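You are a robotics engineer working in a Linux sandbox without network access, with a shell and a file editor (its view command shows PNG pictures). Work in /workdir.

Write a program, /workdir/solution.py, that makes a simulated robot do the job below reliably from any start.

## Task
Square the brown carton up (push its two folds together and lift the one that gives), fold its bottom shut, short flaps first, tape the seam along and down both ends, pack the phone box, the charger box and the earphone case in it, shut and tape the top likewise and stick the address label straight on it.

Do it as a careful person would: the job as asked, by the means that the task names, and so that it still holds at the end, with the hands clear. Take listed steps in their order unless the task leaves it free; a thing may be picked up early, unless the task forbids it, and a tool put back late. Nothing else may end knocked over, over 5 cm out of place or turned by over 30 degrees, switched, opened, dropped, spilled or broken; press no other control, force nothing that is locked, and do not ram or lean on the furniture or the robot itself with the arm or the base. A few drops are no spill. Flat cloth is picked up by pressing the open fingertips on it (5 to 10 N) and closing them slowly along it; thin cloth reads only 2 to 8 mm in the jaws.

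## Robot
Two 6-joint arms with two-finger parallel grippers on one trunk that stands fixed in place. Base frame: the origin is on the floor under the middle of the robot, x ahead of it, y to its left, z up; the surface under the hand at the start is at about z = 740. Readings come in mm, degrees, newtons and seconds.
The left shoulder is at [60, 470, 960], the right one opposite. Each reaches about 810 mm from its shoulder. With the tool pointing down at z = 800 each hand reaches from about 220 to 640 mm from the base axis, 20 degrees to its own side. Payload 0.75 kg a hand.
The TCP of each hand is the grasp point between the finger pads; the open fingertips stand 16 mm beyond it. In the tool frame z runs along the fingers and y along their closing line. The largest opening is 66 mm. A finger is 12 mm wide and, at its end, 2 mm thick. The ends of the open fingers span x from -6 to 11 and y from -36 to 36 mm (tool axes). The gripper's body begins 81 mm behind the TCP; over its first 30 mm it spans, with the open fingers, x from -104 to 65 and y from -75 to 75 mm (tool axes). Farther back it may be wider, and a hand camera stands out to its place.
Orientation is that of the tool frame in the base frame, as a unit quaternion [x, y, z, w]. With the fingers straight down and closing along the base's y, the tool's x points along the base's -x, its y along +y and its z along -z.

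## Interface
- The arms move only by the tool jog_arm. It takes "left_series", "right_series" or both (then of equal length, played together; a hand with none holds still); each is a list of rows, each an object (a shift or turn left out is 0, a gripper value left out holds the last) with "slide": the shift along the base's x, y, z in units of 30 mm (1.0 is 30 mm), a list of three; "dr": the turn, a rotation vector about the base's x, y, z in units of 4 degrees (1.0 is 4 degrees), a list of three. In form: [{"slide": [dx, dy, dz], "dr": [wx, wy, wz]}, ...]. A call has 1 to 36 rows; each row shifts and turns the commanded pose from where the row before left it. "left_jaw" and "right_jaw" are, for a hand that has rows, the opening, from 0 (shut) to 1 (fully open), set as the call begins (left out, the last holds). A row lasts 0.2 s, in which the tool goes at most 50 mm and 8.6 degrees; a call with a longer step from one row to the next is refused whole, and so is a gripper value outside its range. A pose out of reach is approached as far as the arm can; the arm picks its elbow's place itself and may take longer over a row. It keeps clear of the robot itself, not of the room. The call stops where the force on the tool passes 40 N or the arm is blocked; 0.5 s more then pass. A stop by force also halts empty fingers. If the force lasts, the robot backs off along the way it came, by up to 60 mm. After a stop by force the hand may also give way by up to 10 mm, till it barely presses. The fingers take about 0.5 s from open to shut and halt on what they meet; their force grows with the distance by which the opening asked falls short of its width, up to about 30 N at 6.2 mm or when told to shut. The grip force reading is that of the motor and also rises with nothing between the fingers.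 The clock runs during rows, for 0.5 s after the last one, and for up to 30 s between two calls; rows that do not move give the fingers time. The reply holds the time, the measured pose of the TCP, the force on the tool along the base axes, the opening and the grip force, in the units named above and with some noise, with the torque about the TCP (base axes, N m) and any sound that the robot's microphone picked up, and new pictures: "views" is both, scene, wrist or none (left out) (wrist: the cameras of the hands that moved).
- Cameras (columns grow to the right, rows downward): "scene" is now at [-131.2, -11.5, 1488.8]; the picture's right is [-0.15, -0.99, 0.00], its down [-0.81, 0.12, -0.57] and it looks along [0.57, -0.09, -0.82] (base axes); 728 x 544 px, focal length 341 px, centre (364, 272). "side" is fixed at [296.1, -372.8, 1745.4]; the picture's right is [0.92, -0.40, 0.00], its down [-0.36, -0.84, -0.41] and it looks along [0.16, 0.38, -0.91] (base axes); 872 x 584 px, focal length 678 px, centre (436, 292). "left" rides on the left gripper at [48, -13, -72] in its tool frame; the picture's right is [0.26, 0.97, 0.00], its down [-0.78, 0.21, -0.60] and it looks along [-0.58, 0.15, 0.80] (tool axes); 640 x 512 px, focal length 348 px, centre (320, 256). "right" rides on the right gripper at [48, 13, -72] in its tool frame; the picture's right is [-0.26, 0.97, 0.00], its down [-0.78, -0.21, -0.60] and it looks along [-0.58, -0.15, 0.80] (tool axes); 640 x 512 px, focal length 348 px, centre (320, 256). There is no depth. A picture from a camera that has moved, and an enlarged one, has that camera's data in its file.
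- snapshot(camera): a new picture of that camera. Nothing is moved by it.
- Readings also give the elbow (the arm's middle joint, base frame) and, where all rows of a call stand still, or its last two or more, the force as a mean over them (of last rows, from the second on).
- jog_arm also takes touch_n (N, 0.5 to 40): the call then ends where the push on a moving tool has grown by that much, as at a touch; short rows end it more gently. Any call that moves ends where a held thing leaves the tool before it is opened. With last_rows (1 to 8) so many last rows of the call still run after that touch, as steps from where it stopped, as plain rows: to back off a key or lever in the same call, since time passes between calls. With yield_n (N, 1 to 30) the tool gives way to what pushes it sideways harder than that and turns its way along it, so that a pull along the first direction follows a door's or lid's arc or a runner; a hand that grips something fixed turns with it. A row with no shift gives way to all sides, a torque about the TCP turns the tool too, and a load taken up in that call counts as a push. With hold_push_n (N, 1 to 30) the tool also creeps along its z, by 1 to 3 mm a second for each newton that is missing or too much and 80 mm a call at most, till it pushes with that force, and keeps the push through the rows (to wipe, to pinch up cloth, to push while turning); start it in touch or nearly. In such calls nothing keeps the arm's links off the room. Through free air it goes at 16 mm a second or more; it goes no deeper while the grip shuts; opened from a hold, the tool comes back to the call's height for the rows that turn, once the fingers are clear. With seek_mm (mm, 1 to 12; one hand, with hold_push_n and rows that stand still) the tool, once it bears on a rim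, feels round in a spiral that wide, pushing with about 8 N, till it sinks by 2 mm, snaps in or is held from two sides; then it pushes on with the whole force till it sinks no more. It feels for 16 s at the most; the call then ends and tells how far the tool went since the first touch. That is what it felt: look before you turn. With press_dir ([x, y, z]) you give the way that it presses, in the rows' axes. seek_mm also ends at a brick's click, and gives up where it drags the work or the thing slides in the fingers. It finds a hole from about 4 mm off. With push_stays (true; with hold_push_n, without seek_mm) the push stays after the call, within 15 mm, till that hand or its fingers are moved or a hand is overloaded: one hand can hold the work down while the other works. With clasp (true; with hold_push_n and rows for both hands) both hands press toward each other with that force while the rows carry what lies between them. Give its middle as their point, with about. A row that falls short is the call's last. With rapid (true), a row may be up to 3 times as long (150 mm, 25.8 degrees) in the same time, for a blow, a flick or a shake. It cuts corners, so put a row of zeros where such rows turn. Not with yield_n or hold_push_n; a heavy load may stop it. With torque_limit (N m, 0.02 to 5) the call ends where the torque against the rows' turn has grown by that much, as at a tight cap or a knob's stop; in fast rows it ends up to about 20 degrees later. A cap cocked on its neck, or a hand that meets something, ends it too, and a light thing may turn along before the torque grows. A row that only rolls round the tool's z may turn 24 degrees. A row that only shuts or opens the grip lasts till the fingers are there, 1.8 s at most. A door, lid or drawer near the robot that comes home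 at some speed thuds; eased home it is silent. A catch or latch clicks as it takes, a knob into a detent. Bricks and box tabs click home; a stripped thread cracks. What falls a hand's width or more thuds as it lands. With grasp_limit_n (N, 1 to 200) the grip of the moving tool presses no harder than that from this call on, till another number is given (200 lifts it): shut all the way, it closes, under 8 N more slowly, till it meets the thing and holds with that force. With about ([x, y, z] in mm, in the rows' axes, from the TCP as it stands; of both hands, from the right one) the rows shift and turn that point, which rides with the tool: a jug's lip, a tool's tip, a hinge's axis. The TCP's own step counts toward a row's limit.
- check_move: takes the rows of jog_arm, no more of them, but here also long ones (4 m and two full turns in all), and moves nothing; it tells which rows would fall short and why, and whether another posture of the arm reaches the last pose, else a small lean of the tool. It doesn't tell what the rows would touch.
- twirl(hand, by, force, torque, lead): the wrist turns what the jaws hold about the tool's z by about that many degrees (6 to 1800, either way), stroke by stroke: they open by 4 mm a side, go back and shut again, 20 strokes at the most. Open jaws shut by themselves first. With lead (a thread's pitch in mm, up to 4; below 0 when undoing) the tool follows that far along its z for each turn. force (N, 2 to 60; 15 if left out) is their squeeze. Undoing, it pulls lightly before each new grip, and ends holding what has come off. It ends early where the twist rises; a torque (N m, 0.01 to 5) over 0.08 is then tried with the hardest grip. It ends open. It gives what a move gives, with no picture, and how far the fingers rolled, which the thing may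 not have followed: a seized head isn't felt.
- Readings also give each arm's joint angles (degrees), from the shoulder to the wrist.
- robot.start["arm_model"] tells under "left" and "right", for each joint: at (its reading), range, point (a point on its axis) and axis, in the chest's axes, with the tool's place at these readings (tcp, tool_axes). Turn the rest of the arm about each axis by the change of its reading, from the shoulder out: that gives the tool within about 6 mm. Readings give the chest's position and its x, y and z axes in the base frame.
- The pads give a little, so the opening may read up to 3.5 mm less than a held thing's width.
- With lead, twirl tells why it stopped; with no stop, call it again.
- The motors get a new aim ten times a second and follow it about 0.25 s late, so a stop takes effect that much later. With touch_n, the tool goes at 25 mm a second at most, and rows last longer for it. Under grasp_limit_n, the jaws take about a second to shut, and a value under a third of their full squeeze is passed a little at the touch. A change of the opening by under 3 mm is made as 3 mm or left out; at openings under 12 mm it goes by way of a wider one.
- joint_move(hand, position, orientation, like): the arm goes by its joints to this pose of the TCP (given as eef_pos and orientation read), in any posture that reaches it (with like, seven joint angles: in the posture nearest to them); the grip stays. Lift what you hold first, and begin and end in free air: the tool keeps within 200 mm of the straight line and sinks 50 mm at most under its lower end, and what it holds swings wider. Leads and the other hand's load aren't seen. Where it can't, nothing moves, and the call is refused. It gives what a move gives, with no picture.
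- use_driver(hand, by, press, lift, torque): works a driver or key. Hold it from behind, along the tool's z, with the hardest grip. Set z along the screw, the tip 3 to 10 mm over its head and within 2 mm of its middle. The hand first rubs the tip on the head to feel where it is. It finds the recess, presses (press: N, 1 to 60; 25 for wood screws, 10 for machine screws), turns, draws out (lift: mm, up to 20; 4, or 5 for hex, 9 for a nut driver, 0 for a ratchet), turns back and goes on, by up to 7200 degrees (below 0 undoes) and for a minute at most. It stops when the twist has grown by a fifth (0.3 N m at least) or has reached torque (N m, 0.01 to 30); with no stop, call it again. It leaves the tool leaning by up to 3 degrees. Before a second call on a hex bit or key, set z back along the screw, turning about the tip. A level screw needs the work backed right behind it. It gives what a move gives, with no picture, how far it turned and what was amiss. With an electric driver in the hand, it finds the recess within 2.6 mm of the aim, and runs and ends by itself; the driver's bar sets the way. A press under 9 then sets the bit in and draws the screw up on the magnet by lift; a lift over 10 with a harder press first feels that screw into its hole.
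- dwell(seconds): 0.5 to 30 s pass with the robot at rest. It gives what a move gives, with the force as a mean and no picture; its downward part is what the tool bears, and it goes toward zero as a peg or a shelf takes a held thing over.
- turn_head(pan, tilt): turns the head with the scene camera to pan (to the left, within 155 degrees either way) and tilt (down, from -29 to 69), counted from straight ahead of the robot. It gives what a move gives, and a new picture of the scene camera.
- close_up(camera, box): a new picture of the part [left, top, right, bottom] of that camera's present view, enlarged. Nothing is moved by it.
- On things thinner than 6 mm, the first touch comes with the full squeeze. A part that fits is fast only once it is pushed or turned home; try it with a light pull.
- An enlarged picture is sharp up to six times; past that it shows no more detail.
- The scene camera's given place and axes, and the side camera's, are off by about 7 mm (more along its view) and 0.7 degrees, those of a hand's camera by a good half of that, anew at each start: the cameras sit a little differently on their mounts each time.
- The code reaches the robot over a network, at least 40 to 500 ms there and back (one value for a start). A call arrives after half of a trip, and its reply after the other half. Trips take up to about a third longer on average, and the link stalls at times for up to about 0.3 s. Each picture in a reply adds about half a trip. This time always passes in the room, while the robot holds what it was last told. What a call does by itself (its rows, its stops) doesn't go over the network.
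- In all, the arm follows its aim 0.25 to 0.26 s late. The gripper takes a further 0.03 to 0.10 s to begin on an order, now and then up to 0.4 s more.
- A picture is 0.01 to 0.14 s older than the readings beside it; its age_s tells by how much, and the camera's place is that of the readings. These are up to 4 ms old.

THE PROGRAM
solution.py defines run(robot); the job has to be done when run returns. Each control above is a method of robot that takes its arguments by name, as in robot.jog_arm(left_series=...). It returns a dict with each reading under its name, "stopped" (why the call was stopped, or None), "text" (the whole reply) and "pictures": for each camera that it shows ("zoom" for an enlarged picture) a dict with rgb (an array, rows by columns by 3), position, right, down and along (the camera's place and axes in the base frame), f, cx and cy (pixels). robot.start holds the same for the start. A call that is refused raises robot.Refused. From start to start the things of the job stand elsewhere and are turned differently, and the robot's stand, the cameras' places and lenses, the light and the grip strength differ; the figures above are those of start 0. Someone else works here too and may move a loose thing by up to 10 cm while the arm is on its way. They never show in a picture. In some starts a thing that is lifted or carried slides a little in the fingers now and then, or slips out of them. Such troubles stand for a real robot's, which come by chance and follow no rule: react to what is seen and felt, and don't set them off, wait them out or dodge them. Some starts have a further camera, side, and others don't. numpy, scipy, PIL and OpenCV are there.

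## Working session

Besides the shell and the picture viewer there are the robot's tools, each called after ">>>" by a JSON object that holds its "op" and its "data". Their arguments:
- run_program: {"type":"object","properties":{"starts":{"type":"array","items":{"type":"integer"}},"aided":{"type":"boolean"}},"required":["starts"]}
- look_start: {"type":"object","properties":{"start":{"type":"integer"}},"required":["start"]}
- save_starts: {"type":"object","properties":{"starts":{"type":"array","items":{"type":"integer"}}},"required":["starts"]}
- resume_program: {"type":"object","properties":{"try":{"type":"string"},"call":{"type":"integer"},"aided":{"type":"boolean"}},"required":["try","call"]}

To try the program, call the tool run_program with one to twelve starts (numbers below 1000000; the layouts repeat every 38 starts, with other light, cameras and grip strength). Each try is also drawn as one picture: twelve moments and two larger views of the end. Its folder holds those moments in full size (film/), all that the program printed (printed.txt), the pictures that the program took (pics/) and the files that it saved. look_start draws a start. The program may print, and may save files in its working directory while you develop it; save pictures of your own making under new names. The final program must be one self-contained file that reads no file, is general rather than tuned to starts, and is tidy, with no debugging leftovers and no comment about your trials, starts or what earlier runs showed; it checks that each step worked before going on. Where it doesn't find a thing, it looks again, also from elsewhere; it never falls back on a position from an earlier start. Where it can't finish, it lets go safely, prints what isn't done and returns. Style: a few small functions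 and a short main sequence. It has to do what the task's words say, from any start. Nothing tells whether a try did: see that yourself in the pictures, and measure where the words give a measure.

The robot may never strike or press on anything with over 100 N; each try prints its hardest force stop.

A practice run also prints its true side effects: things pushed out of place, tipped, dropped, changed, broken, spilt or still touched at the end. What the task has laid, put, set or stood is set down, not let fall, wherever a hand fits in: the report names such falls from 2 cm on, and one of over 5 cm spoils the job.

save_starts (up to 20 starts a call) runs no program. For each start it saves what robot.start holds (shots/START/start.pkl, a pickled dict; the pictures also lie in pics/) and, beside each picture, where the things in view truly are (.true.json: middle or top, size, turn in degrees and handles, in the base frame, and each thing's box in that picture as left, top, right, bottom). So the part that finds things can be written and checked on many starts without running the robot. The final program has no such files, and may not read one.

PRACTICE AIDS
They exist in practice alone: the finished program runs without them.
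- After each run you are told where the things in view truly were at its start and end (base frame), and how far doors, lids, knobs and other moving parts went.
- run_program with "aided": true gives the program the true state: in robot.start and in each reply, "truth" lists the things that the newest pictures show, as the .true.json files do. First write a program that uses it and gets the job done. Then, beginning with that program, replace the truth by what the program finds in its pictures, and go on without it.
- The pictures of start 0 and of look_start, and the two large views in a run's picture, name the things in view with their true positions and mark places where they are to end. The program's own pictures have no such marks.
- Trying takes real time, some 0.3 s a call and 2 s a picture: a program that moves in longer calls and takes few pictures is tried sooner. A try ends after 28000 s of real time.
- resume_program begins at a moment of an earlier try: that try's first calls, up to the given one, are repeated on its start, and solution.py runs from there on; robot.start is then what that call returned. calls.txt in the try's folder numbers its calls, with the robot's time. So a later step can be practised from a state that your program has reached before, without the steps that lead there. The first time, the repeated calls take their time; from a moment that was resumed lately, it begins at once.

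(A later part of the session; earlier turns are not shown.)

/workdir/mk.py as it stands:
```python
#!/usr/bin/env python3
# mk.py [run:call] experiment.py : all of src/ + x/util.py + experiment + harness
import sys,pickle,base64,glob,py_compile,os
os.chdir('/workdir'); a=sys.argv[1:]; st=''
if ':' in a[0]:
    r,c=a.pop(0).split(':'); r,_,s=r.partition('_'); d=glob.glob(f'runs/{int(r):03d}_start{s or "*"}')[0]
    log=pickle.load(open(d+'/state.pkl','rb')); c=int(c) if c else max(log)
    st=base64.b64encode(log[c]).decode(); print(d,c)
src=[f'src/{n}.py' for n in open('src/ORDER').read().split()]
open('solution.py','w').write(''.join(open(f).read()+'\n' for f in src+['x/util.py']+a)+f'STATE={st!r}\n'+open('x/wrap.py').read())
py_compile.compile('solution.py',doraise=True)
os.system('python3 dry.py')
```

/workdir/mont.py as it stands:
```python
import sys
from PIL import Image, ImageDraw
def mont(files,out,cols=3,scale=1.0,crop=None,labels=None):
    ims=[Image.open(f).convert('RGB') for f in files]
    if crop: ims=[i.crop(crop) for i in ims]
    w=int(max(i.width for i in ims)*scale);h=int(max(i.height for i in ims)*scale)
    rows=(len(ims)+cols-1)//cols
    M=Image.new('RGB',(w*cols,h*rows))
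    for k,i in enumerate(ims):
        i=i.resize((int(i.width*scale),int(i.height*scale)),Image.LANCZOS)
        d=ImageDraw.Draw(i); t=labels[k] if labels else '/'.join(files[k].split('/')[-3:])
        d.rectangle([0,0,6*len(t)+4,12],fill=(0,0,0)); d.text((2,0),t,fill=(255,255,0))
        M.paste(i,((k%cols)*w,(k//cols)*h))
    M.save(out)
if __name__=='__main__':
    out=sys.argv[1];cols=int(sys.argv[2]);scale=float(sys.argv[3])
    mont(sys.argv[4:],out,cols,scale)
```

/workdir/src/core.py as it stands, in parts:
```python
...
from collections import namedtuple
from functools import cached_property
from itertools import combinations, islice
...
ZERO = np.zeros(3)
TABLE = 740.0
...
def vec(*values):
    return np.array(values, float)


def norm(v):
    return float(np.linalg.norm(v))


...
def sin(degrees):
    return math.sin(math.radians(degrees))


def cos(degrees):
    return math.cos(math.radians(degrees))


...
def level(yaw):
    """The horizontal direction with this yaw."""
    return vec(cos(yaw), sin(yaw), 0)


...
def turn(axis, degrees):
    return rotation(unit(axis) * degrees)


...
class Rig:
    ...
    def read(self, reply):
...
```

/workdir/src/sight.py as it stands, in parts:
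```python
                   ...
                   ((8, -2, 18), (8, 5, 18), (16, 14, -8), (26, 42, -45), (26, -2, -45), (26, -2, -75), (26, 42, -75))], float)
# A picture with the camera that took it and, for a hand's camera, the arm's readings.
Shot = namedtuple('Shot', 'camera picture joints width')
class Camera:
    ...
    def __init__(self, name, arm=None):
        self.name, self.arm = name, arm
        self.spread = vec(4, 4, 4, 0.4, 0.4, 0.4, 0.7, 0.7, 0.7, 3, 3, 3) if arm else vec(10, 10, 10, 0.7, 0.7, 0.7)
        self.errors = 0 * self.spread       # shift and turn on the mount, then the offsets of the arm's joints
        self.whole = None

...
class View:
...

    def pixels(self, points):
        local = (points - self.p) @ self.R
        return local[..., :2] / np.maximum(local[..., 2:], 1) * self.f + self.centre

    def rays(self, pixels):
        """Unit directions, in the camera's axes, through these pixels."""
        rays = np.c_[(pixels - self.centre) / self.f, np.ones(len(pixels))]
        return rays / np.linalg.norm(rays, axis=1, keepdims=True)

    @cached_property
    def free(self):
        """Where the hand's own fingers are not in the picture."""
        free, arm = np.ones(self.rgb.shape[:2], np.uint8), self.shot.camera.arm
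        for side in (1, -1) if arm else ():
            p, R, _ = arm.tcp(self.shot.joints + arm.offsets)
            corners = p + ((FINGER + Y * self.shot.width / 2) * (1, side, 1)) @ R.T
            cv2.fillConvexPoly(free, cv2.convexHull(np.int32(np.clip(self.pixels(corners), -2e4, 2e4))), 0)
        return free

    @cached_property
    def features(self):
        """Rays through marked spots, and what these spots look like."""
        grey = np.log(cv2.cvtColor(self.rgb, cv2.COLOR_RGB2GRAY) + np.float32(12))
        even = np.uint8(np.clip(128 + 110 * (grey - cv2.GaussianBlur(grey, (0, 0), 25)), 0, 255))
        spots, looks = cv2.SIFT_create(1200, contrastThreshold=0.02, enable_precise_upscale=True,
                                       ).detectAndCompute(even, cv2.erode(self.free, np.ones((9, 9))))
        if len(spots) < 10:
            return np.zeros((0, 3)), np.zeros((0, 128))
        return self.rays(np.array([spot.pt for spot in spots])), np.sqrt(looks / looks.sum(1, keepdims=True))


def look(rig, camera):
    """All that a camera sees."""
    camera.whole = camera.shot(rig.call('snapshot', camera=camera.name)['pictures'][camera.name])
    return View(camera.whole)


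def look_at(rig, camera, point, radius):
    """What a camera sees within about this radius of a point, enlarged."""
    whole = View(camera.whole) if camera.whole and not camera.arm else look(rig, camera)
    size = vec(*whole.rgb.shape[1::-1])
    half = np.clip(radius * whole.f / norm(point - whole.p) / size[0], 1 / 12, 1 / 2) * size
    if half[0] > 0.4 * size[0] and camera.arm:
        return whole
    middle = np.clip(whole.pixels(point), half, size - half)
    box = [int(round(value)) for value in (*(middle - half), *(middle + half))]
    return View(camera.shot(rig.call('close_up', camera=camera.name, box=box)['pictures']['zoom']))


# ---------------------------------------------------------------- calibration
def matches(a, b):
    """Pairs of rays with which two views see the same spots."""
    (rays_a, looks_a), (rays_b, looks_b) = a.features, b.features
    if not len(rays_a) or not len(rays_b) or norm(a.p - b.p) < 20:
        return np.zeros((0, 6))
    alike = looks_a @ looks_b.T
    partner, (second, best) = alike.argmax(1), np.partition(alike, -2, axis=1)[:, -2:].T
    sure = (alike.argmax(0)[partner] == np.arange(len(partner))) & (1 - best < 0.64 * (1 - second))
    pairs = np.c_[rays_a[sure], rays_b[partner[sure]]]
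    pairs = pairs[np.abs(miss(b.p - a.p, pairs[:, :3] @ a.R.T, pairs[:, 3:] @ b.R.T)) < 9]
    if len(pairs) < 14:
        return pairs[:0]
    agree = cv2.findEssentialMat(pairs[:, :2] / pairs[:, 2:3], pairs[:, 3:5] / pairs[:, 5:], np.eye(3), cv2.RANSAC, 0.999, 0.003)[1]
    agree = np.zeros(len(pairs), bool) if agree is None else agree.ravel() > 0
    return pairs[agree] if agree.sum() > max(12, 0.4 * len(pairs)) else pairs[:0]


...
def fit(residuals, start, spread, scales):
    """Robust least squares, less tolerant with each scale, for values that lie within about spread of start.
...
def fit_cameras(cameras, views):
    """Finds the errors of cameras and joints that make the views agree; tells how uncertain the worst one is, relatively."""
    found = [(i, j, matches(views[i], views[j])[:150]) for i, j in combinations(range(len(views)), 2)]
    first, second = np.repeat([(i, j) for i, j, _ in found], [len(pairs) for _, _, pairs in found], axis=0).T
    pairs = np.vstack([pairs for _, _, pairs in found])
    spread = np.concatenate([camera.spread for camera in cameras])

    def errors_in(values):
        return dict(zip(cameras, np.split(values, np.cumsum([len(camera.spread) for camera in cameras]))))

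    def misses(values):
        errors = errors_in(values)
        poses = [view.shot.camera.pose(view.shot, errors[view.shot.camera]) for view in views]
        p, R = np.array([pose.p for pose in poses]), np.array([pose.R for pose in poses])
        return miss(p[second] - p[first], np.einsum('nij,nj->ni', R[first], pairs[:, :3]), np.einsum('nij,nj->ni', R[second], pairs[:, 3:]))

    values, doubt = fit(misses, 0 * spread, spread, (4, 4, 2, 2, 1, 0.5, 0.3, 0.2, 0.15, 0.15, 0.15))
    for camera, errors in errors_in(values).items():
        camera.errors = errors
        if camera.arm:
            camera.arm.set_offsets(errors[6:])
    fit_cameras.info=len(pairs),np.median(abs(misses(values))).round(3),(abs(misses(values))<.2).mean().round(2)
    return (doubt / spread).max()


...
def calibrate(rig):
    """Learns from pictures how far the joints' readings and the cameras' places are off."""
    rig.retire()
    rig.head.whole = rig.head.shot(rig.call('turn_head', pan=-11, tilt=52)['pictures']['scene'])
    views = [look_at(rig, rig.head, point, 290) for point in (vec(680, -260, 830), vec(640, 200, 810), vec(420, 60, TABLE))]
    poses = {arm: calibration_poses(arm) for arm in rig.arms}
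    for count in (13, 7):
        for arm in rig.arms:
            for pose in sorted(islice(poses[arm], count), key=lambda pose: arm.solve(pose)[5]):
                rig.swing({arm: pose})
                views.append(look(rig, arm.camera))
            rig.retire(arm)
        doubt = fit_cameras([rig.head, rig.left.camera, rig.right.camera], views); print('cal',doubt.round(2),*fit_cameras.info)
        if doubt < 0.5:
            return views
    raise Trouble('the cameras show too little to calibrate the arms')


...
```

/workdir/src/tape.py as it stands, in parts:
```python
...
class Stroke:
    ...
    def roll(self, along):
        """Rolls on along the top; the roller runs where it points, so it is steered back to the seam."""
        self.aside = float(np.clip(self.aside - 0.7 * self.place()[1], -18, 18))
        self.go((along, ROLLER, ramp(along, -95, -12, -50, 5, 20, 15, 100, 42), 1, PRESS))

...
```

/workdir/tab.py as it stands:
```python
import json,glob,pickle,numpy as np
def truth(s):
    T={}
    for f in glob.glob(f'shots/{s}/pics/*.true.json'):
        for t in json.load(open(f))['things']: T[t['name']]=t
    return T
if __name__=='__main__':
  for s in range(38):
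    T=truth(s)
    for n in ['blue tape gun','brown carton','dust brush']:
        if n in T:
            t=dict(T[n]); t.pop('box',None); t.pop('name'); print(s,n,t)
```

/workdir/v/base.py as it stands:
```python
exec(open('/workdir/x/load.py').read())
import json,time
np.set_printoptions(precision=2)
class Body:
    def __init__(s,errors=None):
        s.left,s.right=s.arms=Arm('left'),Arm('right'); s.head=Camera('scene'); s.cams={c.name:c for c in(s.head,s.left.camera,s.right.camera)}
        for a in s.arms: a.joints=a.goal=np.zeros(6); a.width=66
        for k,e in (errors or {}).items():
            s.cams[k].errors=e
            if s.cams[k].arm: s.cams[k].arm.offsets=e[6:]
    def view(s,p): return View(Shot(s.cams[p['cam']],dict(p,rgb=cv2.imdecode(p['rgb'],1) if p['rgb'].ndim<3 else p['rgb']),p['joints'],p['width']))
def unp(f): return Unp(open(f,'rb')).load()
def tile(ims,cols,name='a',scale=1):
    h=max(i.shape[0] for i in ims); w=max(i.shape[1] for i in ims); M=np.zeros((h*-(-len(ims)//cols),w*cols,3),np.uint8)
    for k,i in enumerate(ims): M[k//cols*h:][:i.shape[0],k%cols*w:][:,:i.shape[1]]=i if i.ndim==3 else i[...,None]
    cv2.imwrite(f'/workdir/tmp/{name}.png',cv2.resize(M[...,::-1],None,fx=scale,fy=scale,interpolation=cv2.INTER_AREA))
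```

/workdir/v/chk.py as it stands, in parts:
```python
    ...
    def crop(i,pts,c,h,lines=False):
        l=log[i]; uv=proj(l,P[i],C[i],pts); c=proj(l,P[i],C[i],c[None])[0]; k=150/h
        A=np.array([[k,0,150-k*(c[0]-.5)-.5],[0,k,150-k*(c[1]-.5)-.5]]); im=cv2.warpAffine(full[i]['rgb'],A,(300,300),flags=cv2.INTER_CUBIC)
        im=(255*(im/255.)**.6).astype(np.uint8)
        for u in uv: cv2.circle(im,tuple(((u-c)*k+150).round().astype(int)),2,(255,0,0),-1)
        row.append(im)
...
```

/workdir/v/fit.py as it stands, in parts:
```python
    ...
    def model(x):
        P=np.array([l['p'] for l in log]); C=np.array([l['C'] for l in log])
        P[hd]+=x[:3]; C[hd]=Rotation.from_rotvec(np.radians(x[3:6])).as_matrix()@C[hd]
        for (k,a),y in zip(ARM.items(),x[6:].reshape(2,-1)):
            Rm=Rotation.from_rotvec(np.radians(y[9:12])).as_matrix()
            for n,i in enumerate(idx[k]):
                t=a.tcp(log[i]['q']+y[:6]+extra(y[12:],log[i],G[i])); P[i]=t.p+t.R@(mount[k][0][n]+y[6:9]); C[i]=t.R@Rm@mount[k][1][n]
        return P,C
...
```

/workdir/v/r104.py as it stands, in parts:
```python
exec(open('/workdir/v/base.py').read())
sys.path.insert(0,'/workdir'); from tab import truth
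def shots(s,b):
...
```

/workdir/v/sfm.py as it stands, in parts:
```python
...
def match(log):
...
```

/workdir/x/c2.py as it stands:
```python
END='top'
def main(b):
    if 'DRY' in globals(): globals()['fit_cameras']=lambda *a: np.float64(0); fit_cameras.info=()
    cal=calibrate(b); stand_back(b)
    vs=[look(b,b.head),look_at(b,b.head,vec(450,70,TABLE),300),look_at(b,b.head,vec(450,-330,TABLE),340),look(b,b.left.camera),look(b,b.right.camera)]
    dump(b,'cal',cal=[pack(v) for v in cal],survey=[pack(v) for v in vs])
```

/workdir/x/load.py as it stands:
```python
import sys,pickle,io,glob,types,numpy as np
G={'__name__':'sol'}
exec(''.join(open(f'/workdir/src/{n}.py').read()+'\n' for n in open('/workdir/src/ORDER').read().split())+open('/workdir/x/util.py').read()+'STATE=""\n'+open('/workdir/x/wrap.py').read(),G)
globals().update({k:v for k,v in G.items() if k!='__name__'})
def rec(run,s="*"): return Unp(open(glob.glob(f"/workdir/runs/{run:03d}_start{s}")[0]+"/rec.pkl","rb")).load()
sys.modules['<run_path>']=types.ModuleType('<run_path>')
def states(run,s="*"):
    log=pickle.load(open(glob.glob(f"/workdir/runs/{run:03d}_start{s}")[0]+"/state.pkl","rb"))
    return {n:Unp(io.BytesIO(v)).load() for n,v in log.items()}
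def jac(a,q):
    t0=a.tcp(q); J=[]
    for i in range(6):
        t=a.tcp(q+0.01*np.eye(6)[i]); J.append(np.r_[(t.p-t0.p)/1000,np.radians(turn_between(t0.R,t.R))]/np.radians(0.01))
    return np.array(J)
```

```bash
cd /workdir
python3 - <<'E'
s=open('/workdir/src/sight.py').read()
s=s.replace("vec(4, 4, 4, 0.4, 0.4, 0.4, 0.7, 0.7, 0.7, 3, 3, 3)","vec(4, 4, 4, 0.4, 0.4, 0.4, 1.5, 0.5, 0.5, 3, 3, 3)")
s=s.replace("tells how uncertain the worst one is, relatively.","tells how uncertain the wrists still are, in degrees.")
s=s.replace("return (doubt / spread).max()","return max(doubts[9:11].max() for camera, doubts in errors_in(doubt).items() if camera.arm)")
s=s.replace("for count in (13, 7):","for count in (10, 8):").replace("if doubt < 0.5:","if doubt < 0.15:")
s=s.replace("(4, 4, 2, 2, 1, 0.5, 0.3, 0.2, 0.15, 0.15, 0.15)","(5, 4, 2, 1, 0.5, 0.3, 0.2, 0.15, 0.15)").replace("b.R.T)) < 9]","b.R.T)) < 12]").replace("[:150]","[:120]")
open('/workdir/src/sight.py','w').write(s)
E
cat > v/t.py <<'E'
exec(open('/workdir/v/r104.py').read().rsplit("if __name__",1)[0])
for s in(0,19):
    S=shots(s,Body()); b=Body(); print(fit_cameras(list(b.cams.values()),[b.view(S[i]) for i in [0,1,2]+list(range(29,43))]))
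E
python3 v/t.py; ./mk.py x/c2.py; python3 -c "
import sys; sys.path.insert(0,'.')
from tab import truth
for k,t in truth(25).items():
    if 'carton' in k or 'gun' in k or 'label' in k: print({a:b for a,b in t.items() if a not in('box','shut','open')})" | cut -c1-230; ls runs/099_start25/pics | tr '\n' ' '
```

```text
0.05464424094028117
0.05700033772105416
dry left: [ -13.  -25.   69. -118.   36. -114.] .. [ 75.  46. 135.  62.  94.  79.] right: [ -13.  -25.   67. -113.   45.  -90.] .. [ 78.  35. 122.  30.  94.  22.]
{'name': 'brown carton', 'centre': [430.0, -145.0, 742.0], 'size': [220.0, 96.0, 4.0], 'yaw': -90.0, 'tilt': 0, 'foot_top_z': [740.0, 743.0]}
{'name': 'brown carton inside', 'top': [388.0, -145.0, 818.0], 'size': [208.0, 138.0], 'yaw': -90.0}
{'name': 'address label', 'centre': [585.0, 80.0, 815.0], 'size': [76.0, 114.0, 0.0], 'yaw': -90.0, 'tilt': 0, 'foot_top_z': [814.0, 816.0]}
{'name': 'brown carton back wall', 'centre': [430.0, -295.0, 751.0], 'moves': 'turns', 'axis': [-1.0, 0.0, 0.0], 'pivot': [430.0, -405.0, 749.0], 'now': 178.0, 'shut_open': [90.0, 0.0]}
{'name': 'brown carton back top flap', 'centre': [516.0, -295.0, 751.0], 'handles': [[546.0, -295.0, 751.0]], 'moves': 'turns', 'axis': [0.0, 1.0, 0.0], 'pivot': [478.0, -295.0, 751.0], 'now': 0.0, 'shut_open': [90.0, 0.0]}
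{'name': 'brown carton back bottom flap', 'centre': [344.0, -295.0, 751.0], 'handles': [[314.0, -331.0, 751.0]], 'moves': 'turns', 'axis': [0.0, -1.0, 0.0], 'pivot': [382.0, -295.0, 751.0], 'now': 0.0, 'shut_open': [90.0, 0.0]}
{'name': 'brown carton front top flap', 'centre': [516.0, -145.0, 742.0], 'handles': [[546.0, -145.0, 742.0]], 'moves': 'turns', 'axis': [0.0, -1.0, 0.0], 'pivot': [478.0, -145.0, 742.0], 'now': 0.0, 'shut_open': [90.0, 0.0]}
{'name': 'brown carton left wall', 'centre': [430.0, -110.0, 748.0], 'moves': 'turns', 'axis': [-1.0, 0.0, 0.0], 'pivot': [430.0, -185.0, 749.0], 'now': 2.0, 'shut_open': [90.0, 0.0]}
{'name': 'brown carton left top flap', 'centre': [512.0, -110.0, 748.0], 'handles': [[542.0, -110.0, 748.0]], 'moves': 'turns', 'axis': [0.0, 1.0, -0.03], 'pivot': [474.0, -110.0, 748.0], 'now': 0.0, 'shut_open': [90.0, 0.0]}
{'name': 'brown carton front bottom flap', 'centre': [344.0, -145.0, 742.0], 'handles': [[314.0, -109.0, 742.0]], 'moves': 'turns', 'axis': [0.0, 1.0, 0.0], 'pivot': [382.0, -145.0, 742.0], 'now': 0.0, 'shut_open': [90.0, 0.0]}
{'name': 'brown carton left bottom flap', 'centre': [348.0, -110.0, 748.0], 'handles': [[318.0, -134.0, 749.0]], 'moves': 'turns', 'axis': [0.0, -1.0, 0.03], 'pivot': [386.0, -110.0, 748.0], 'now': 0.0, 'shut_open': [90.0, 0.0]}
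{'name': 'blue tape gun', 'centre': [464.0, -543.0, 769.0], 'size': [307.0, 125.0, 58.0], 'yaw': 5.0, 'tilt': 0, 'foot_top_z': [740.0, 798.0], 'handles': [[372.0, -568.0, 769.0]]}
425_scene.json 425_scene.png 443_left.json 443_left.png 444_scene.json 444_scene.png 445_zoom.json 445_zoom.png 450_left.json 450_left.png 451_scene.json 451_scene.png 452_zoom.json 452_zoom.png 503_scene.json 503_scene.png 504_zoom.json 504_zoom.png 505_zoom.json 505_zoom.png 506_zoom.json 506_zoom.png 
```

>>> {"op": "run_program", "data": {"starts": [19], "aided": true}}

```text
start 19: the program ran to its end; ended at 110 s after 55 calls; force stops 0; side effects: none; picture: runs/105_start19/film.png
truly, at the start (base frame, mm): brown carton middle [470.0, -66.0, 742.0], turned -89.0 degrees; phone box middle [420.0, 130.0, 757.0], turned -88.0 degrees; brown carton inside top [428.0, -67.0, 818.0], turned -89.0 degrees; charger box middle [480.0, 246.0, 757.0], turned 89.0 degrees; earphone case middle [592.0, 250.0, 752.0], turned 88.0 degrees; address label middle [685.0, 130.0, 815.0], turned -90.0 degrees; brown carton left bottom flap middle [387.0, -33.0, 748.0], turned to 0.0 degrees (shut 90.0, open 0.0); brown carton front bottom flap middle [384.0, -68.0, 742.0], turned to 0.0 degrees (shut 90.0, open 0.0); brown carton back bottom flap middle [387.0, -218.0, 751.0], turned to 0.0 degrees (shut 90.0, open 0.0); brown carton left wall middle [469.0, -31.0, 748.0], turned to 2.0 degrees (shut 90.0, open 0.0); brown carton back wall middle [473.0, -216.0, 751.0], turned to 178.0 degrees (shut 90.0, open 0.0); yellow test lead middle [425.0, 387.0, 743.0]; brown carton left top flap middle [551.0, -29.0, 748.0], turned to 0.0 degrees (shut 90.0, open 0.0); brown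 carton front top flap middle [556.0, -64.0, 742.0], turned to 0.0 degrees (shut 90.0, open 0.0); brown carton back top flap middle [559.0, -214.0, 751.0], turned to 0.0 degrees (shut 90.0, open 0.0); white test lead middle [530.0, 389.0, 742.0]
truly, at the end (base frame, mm): brown carton middle [470.0, -66.0, 742.0], turned -89.0 degrees; phone box middle [420.0, 130.0, 757.0], turned -88.0 degrees; brown carton inside top [428.0, -67.0, 818.0], turned -89.0 degrees; charger box middle [480.0, 246.0, 757.0], turned 89.0 degrees; earphone case middle [592.0, 250.0, 752.0], turned 88.0 degrees; address label middle [685.0, 130.0, 815.0], turned -90.0 degrees; yellow test lead middle [425.0, 387.0, 743.0]; blue tape gun middle [564.0, -493.0, 769.0], turned 5.0 degrees; brown carton right bottom flap middle [391.0, -253.0, 744.0], turned to -0.0 degrees (shut 90.0, open 0.0); white test lead middle [530.0, 389.0, 742.0]; brown carton right wall middle [474.0, -251.0, 744.0], turned to 2.0 degrees (shut 90.0, open 0.0); brown carton back bottom flap middle [387.0, -218.0, 751.0], turned to 0.0 degrees (shut 90.0, open 0.0); brown carton left bottom flap middle [387.0, -33.0, 748.0], turned to 0.0 degrees (shut 90.0, open 0.0); brown carton left wall middle [469.0, -31.0, 748.0], turned to 2.0 degrees (shut 90.0, open 0.0); brown carton back wall middle [473.0, -216.0, 751.0], turned to 178.0 degrees (shut 90.0, open 0.0); brown carton right top flap middle [556.0, -249.0, 744.0], turned to -0.0 degrees (shut 90.0, open 0.0)
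truly, parts that move: brown carton left bottom flap turns from 90 (shut) to 0 (open) degrees: 0 at the start, 0 to 0 on the way, 0 at the end; brown carton front bottom flap turns from 90 (shut) to 0 (open) degrees: 0 at the start, 0 to 0 on the way, 0 at the end; brown carton back bottom flap turns from 90 (shut) to 0 (open) degrees: 0 at the start, 0 to 0 on the way, 0 at the end; brown carton left wall turns from 90 (shut) to 0 (open) degrees: 2 at the start, 2 to 2 on the way, 2 at the end; brown carton back wall turns from 90 (shut) to 0 (open) degrees: 178 at the start, 178 to 178 on the way, 178 at the end; brown carton left top flap turns from 90 (shut) to 0 (open) degrees: 0 at the start, 0 to 0 on the way, 0 at the end; brown carton front top flap turns from 90 (shut) to 0 (open) degrees: 0 at the start, 0 to 0 on the way, 0 at the end; brown carton back top flap turns from 90 (shut) to 0 (open) degrees: 0 at the start, 0 to 0 on the way, 0 at the end
cal 0.04 4567 0.035 0.93
```

```bash
cd /workdir; python3 mont.py tmp/a.png 3 0.85 $(ls runs/105_start19/pics/*.png | tail -7 | grep -v 00) runs/099_start25/pics/{443_left,445_zoom}.png; ls runs/105_start19/pics/*.png | tail -6
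```

```text
runs/105_start19/pics/059_right.png
runs/105_start19/pics/064_scene.png
runs/105_start19/pics/065_zoom.png
runs/105_start19/pics/066_zoom.png
runs/105_start19/pics/067_left.png
runs/105_start19/pics/068_right.png
```

View /workdir/tmp/a.png

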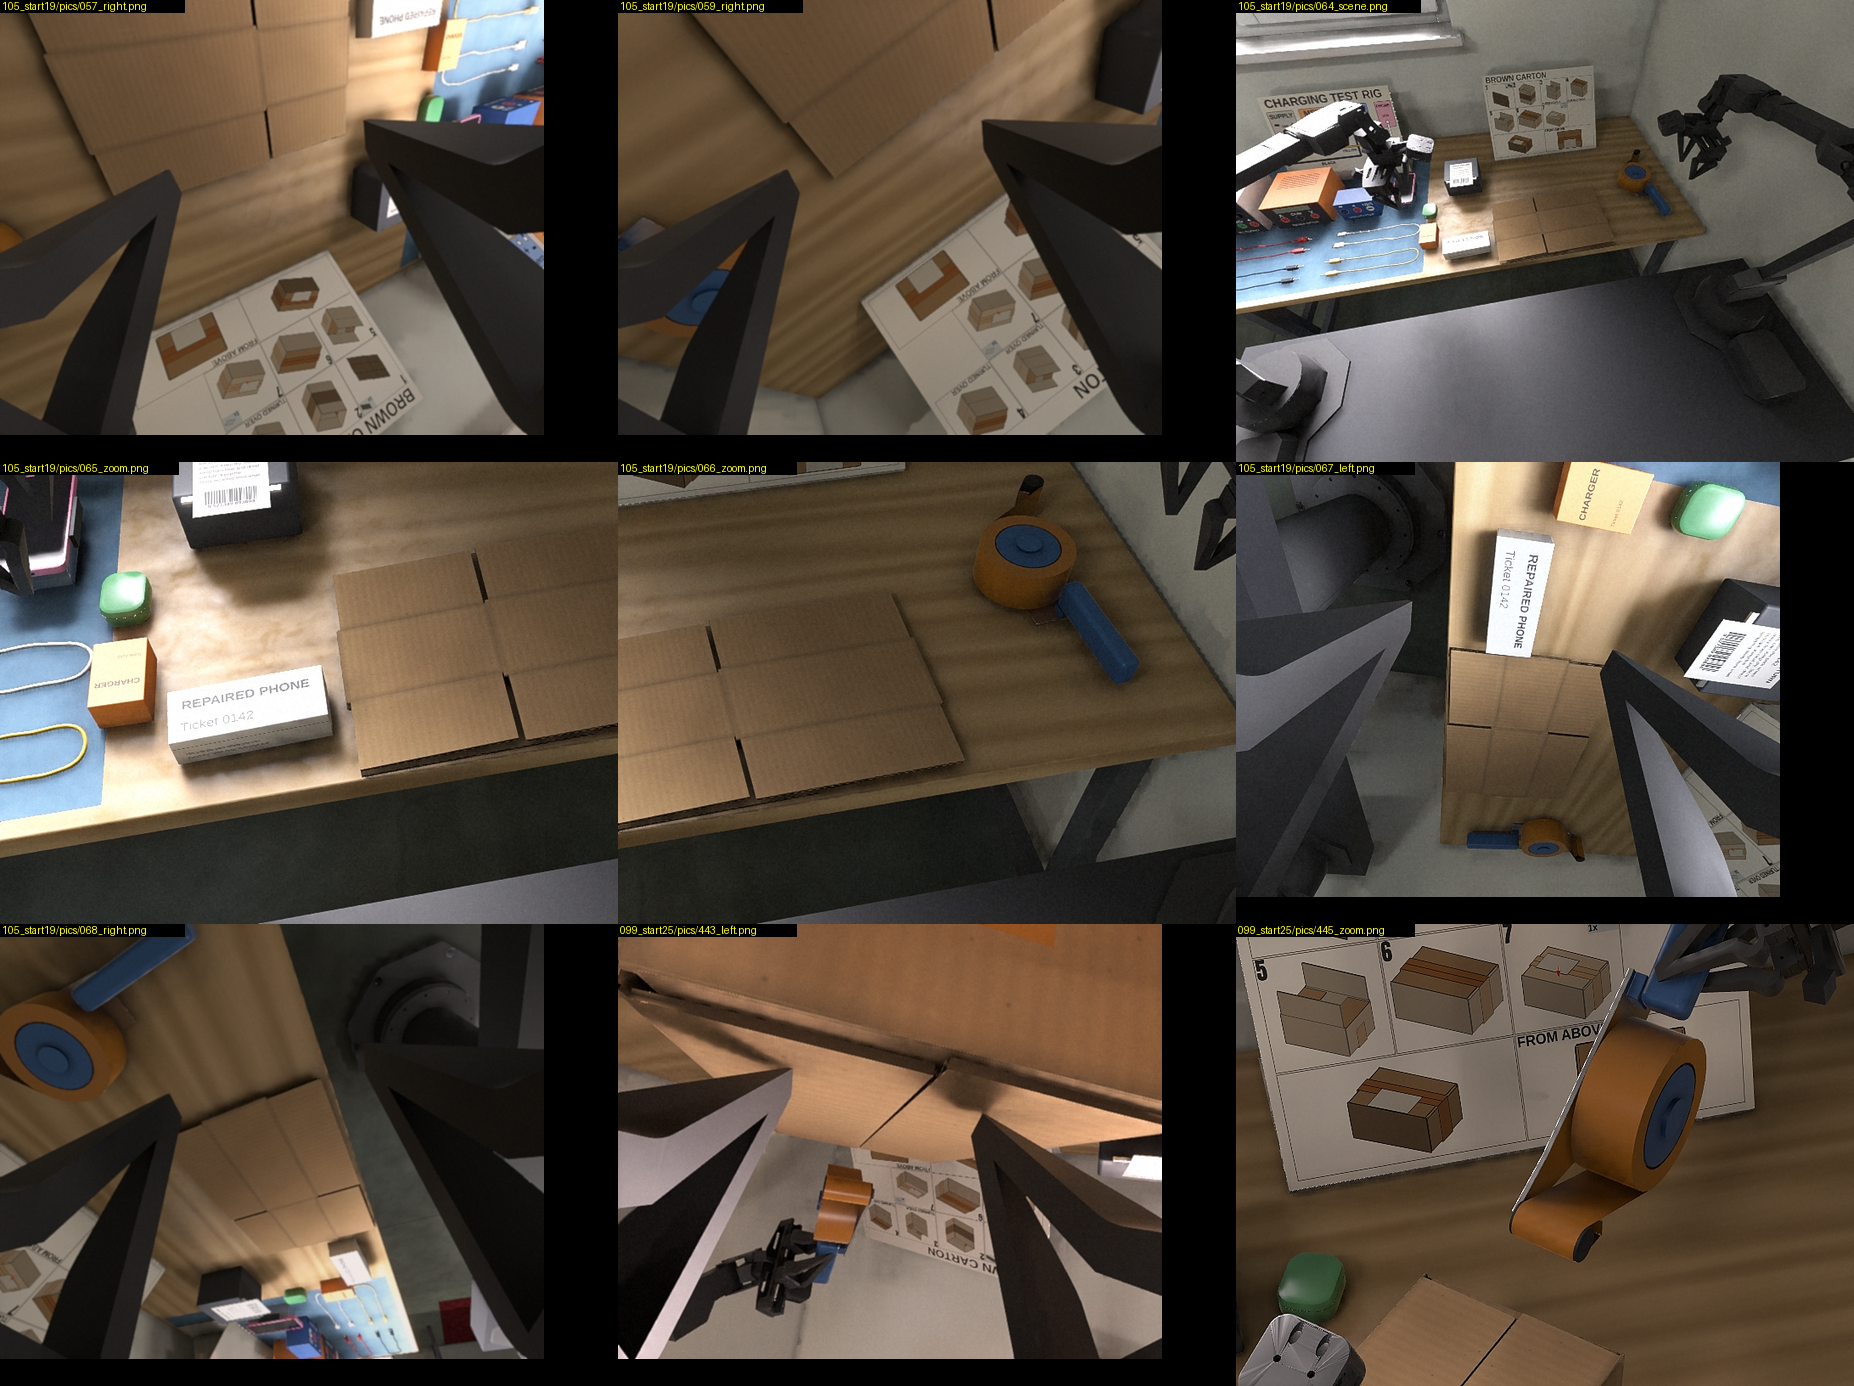

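```bash
cd /workdir; python3 - <<'E'
s=open('/workdir/src/sight.py').read()
s=s.replace('''    def pixels(self, points):''','''        self.blurred = {}

    def pixels(self, points):''').replace("errors)\n\n        self.blurred","errors)\n        self.blurred")
s=s.replace('''def look(rig, camera):''','''    @cached_property
    def ridges(self):
        """For each of the directions, how clearly an edge runs that way through each pixel: from 0 to 1."""
        image = cv2.GaussianBlur(np.float32(self.rgb), (0, 0), 0.9)
        dx, dy = cv2.Sobel(image, -1, 1, 0), cv2.Sobel(image, -1, 0, 1)
        slopes = (cv2.filter2D(dy * cos(angle) - dx * sin(angle), -1, streak(angle, 5)) for angle in DIRECTIONS)
        strengths = np.array([cv2.transform(slope * slope, np.ones((1, 3))) for slope in slopes])
        usual = np.exp(cv2.GaussianBlur(np.log(strengths.mean(0) + 4), (0, 0), 14))
        crests = [strength >= cv2.dilate(strength, np.uint8(streak(angle + 90, 1) > 0.1)) for strength, angle in zip(strengths, DIRECTIONS)]
        return (crests & (strengths > 0.6 * strengths.max(0))) * self.free * strengths / (strengths + 7 * usual)

    def nearness(self, reach):
        """The ridges, spread over about this many pixels, less what is found by chance."""
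        reach = max(1, round(reach))
        if reach not in self.blurred:
            disc = cv2.getStructuringElement(cv2.MORPH_ELLIPSE, (reach // 2 * 2 + 1,) * 2)
            maps = [cv2.GaussianBlur(cv2.dilate(cv2.blur(ridge, (3, 3)) * 3 if reach > 2 else ridge, disc), (0, 0), reach / 2.5) for ridge in self.ridges]
            self.blurred[reach] = np.pad([near - cv2.blur(near, (8 * reach + 1,) * 2) for near in maps], ((0, 0), (1, 1), (1, 1))).astype(np.float16)
        return self.blurred[reach]

    def trace(self, points, ways):
        """The pixels of points on edges, and the unit directions in which these edges run there."""
        pixels = self.pixels(points)
        ways = self.pixels(points + ways) - pixels
        return pixels, ways / (np.linalg.norm(ways, axis=-1, keepdims=True) + 1e-9)

    def sample(self, maps, pixels, ways):
        """The values of a padded stack of maps, one for each direction."""
        which = np.rint(np.arctan2(ways[..., 1], ways[..., 0]) / math.pi * len(DIRECTIONS)).astype(int) % len(DIRECTIONS)
        column, row = (np.clip(pixels[..., i] + 1.5, 0, maps.shape[2 - i] - 1).astype(int) for i in (0, 1))
        return maps[which, row, column].astype(np.float32)

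    def shows(self, points):
        column, row = np.rint(np.clip(self.pixels(points), -1, self.rgb.shape[1::-1])).astype(int).T
        return np.pad(self.free, 1)[row + 1, column + 1] > 0


def streak(angle, reach):
    """A kernel that averages along a line."""
    x, y = np.meshgrid(*[np.arange(-reach, reach + 1)] * 2)
    kernel = np.maximum(0, 1 - np.abs(y * cos(angle) - x * sin(angle))) * (np.hypot(x, y) < reach + 0.5)
    return np.float32(kernel / kernel.sum())


def look(rig, camera):''').replace("keepdims=True))\n\n\n    @cached","keepdims=True))\n\n    @cached")
s=s.replace("# A picture with the camera that took it","DIRECTIONS = np.arange(0, 180, 15)\n# A picture with the camera that took it")
open('/workdir/src/sight.py','w').write(s)
s=open('/workdir/src/core.py').read()
s=s.replace("from functools import cached_property","from functools import cache, cached_property")
open('/workdir/src/core.py','w').write(s)
E
cat > src/find.py <<'E'
# ---------------------------------------------------------------- finding things by their edges

# Points on the edges of something, the ways these edges run, and the blocks (middle, axes, half sizes) that can hide them.
Shape = namedtuple('Shape', 'points ways blocks')
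# Values of a model (x, y, yaw and what else it has), and how well its edges then agree with the pictures.
Match = namedtuple('Match', 'values score')


@cache
def block_edges(size, spacing):
    points, ways = [], []
    for axis, length in enumerate(size):
        count = round(length / spacing)
        for corner in {(a * size[axis - 2] / 2, b * size[axis - 1] / 2) for a in (-1, 1) for b in (-1, 1)}:
            points += [np.roll((length * ((i + 0.5) / count - 0.5), *corner), axis) for i in range(count)]
            ways += count * [np.eye(3)[axis]]
    return np.array(points), np.array(ways)


def block(middle, size, axes=np.eye(3), spacing=8):
    points, ways = block_edges(size, spacing)
    return Shape(middle + points @ axes.T, ways @ axes.T, [(middle, axes, np.divide(size, 2))])


def ring(middle, radius, count, sides=(0, 0)):
    """A level circle, or a rectangle with straight sides this long and corners of this radius."""
    outward = np.array([level(yaw) for yaw in (np.arange(count) + 0.5) * 360 / count])
    corners = Shape(middle + outward * radius + np.sign(outward) * (*sides, 0) / 2, np.cross(Z, outward), [])
    return joined(corners, *[Shape(middle + np.outer(np.linspace(-0.4, 0.4, 4) * sides[i], way) + np.cross(way, Z) * side * (radius + sides[1 - i] / 2),
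                                   np.tile(way, (4, 1)), []) for i, way in enumerate((X, Y)) for side in (-1, 1) if sides[i]])


def joined(*shapes):
    return Shape(np.vstack([shape.points for shape in shapes]), np.vstack([shape.ways for shape in shapes]),
                 [solid for shape in shapes for solid in shape.blocks])


def placed(shape, p, R):
    return Shape(p + shape.points @ R.T, shape.ways @ R.T, [(p + R @ middle, R @ axes, half) for middle, axes, half in shape.blocks])


def on_table(shape, values):
    return placed(shape, vec(*values[:2], TABLE), turn(Z, values[2]))


def in_sight(view, shape):
    """Which points of a shape none of its own blocks hides."""
    clear = np.ones(len(shape.points), bool)
    for middle, axes, half in shape.blocks:
        starts, ends = (shape.points - middle) @ axes, (view.p - middle) @ axes
        crossings = (np.multiply.outer((-1, 1), np.maximum(half - 0.3, 0))[:, None] - starts) / (ends - starts + 1e-9)
        enter, leave = crossings.min(0).max(1), crossings.max(0).min(1)
        clear &= (leave <= np.maximum(enter, 0)) | (enter > 1)
    return clear


def agreement(views, shape, tolerance, shifts=ZERO[None], most=1000):
    """How well the edges of a shape, moved by each of the shifts, lie on those in the views."""
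    total, count = 0.0, 0
    for view in views:
        chosen = np.flatnonzero(in_sight(view, shape))
        chosen = chosen[::1 + len(chosen) // most]
        near = view.nearness(tolerance * view.f / 100 / round(norm(shape.points.mean(0) - view.p) / 100 + 0.5))
        total += view.sample(near, *view.trace(shape.points[chosen] + shifts[:, None], shape.ways[chosen])).sum(1)
        count += len(chosen)
    return total / count


def scan(views, model, guess, reach, swing, step, keep=1):
    """The best few places, within reach in x and y and swing in yaw of a guess, on a grid with this step in mm."""
    shifts = np.array([(x, y, 0) for x in steps(reach[0], step) for y in steps(reach[1], step)])
    yaws = steps(swing, math.degrees(step / np.linalg.norm(model(guess).points[:, :2] - guess[:2], axis=1).max()) * 1.3)
    moves = [np.pad(vec(0, 0, yaw), (0, len(guess) - 3)) for yaw in yaws]
    scores = np.array([agreement(views, model(guess + move), step, shifts, 70 if len(shifts) > 200 else 250) for move in moves])
    best = []
    for _ in range(keep):
        i, j = np.unravel_index(scores.argmax(), scores.shape)
        best.append(guess + moves[i] + np.pad(shifts[j], (0, len(guess) - 3)))
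        scores[max(0, i - 2):i + 3, np.linalg.norm(shifts - shifts[j], axis=1) < 2.5 * step] = -1
    return best


def steps(reach, step):
    return np.linspace(-reach, reach, 2 * math.ceil(reach / step) + 1)


def refine(views, model, values, spread, reaches=(4, 2.5, 1.5)):
    """Draws the edges of a model onto the nearest clear ones, within these reaches in mm."""
    for reach in reaches:
        shape, pulls = model(values), []
        for view in views:
            chosen = np.flatnonzero(in_sight(view, shape) & view.shows(shape.points))
            scale = view.f / norm(shape.points.mean(0) - view.p)
            pixels, ways = view.trace(shape.points[chosen], shape.ways[chosen])
            normals, offsets = ways[:, ::-1] * (-1, 1), steps(max(2, 1.5 * reach * scale), 0.5)
            clarity = view.sample(view.nearness(1), pixels + normals * offsets[:, None, None], ways)
            nearest = (clarity * np.exp(-(offsets[:, None] / offsets[-1]) ** 2)).argmax(0)
            weights = np.maximum(clarity[nearest, np.arange(len(chosen))], 0) * min(1, 1 / scale)
            pulls.append((view, chosen, pixels + normals * offsets[nearest, None], normals * weights[:, None]))

        def residuals(values):
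            points = model(values).points
            return np.concatenate([((view.pixels(points[chosen]) - goals) * normals).sum(1) for view, chosen, goals, normals in pulls])

        values = fit(residuals, values, spread, (reach / 2, reach / 4))[0]
    return Match(values, agreement(views, model(values), 1.5)[0])


def locate(views, model, guess, reach, swing, step=7, keep=4, spread=vec(10, 10, 5)):
    """The best match of a model within reach and swing of a guess."""
    found = scan(views, model, guess, reach, swing, step, keep)
    found = [scan(views, model, values, (step, step), 5, 3)[0] for values in found]
    return max((refine(views, model, values, spread) for values in found), key=lambda match: match.score)


# ---------------------------------------------------------------- what the things look like

LONG, SHORT, WALL, FLAP, CARD = 220.0, 150.0, 96.0, 76.0, 3.3      # inner sizes of the carton, and its thickness
SIZES = {'phone box': (140, 58, 34), 'charger box': (75, 50, 34), 'earphone case': (58, 46, 24), 'label': (114, 76, 75)}
GUN_HANDLE, GUN_HEIGHT = vec(-235.3, 33.6, 0), 29.0       # in the gun's frame: from the roller, x ahead, y to the blade's side
SHAPES = {
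    'phone box': block(17 * Z, SIZES['phone box'], spacing=6),
    'charger box': block(17 * Z, SIZES['charger box'], spacing=4),
    'earphone case': joined(ring(19 * Z, 14, 24, (28, 16)), ring(5 * Z, 14, 24, (28, 16)), Shape(np.zeros((0, 3)), np.zeros((0, 3)), [(12 * Z, np.eye(3), vec(26, 20, 7))])),
    'label': block(75 * Z, (114, 76, 0), spacing=5),
}
E
sed -i '/^LONG, SHORT, WALL, FLAP, CARD = /d' src/square.py; echo "core sight find square goods flaps tape flip label" > src/ORDER
cat >> v/base.py <<'E'
def draw(v,shapes,gamma=.7,crop=None,size=None):
    im=(255*(v.rgb/255.)**gamma).astype(np.uint8); k=1; o=np.zeros(2)
    if crop is not None:
        c=v.pixels(crop[0]); h=crop[1]*v.f/norm(crop[0]-v.p); k=size/2/h; o=size/2-k*c
        im=cv2.warpAffine(im,np.c_[np.eye(2)*k,o],(size,size),flags=cv2.INTER_CUBIC)
    for sh,col in zip(shapes,[(255,0,0),(0,255,255),(255,0,255),(0,255,0),(255,255,0),(0,0,255)]*3):
        for u in v.pixels(sh.points[in_sight(v,sh)])*k+o:
            if abs(u).max()<3000: cv2.circle(im,tuple((u*16).round().astype(int)),16,col,-1,cv2.LINE_AA,4)
    return im
def survey_of(run,s):
    d=unp(f'/workdir/runs/{run}_start{s}/cal.pkl'); b=Body(d['errors']); return b,[b.view(p) for p in d['survey']],d['T']
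E
cat > v/t.py <<'E'
exec(open('/workdir/v/base.py').read())
b,V,T=survey_of(105,19); t=time.time(); [v.ridges for v in V]; print(time.time()-t)
use=[V[1],V[3],V[4]]; ims=[]; sh=[]
for k in SHAPES:
    t=time.time(); model=lambda x:on_table(SHAPES[k],x); m=locate(use,model,vec(480,80,0),(210,200),90,keep=6); g=T[k.replace('label','address label')]
    print(k,m,g['centre'],g['yaw'],round(time.time()-t,1)); sh.append(model(m.values))
    ims+=[draw(v,sh[-1:],crop=(sh[-1].points.mean(0),max(SIZES[k])*.7),size=300) for v in use[:2]]
tile([np.hstack(ims[:4]),np.hstack(ims[4:]),np.hstack([np.uint8(v.ridges.max(0)*255)[:512,:600] for v in (V[2],V[3])])],1)
E
python3 v/t.py
```

```text
0.6348323822021484
phone box Match(values=array([424.32, 123.65,  91.07]), score=np.float32(0.4595644)) [420.0, 130.0, 757.0] -88.0 4.8
charger box Match(values=array([486.55, 238.87,  -1.85]), score=np.float32(0.37165537)) [480.0, 246.0, 757.0] 89.0 2.1
earphone case Match(values=array([601.94, 240.97,  -3.74]), score=np.float32(0.102448456)) [592.0, 250.0, 752.0] 88.0 1.6
label Match(values=array([690.4 , 119.85,  -0.23]), score=np.float32(0.19661044)) [685.0, 130.0, 815.0] -90.0 1.9
```

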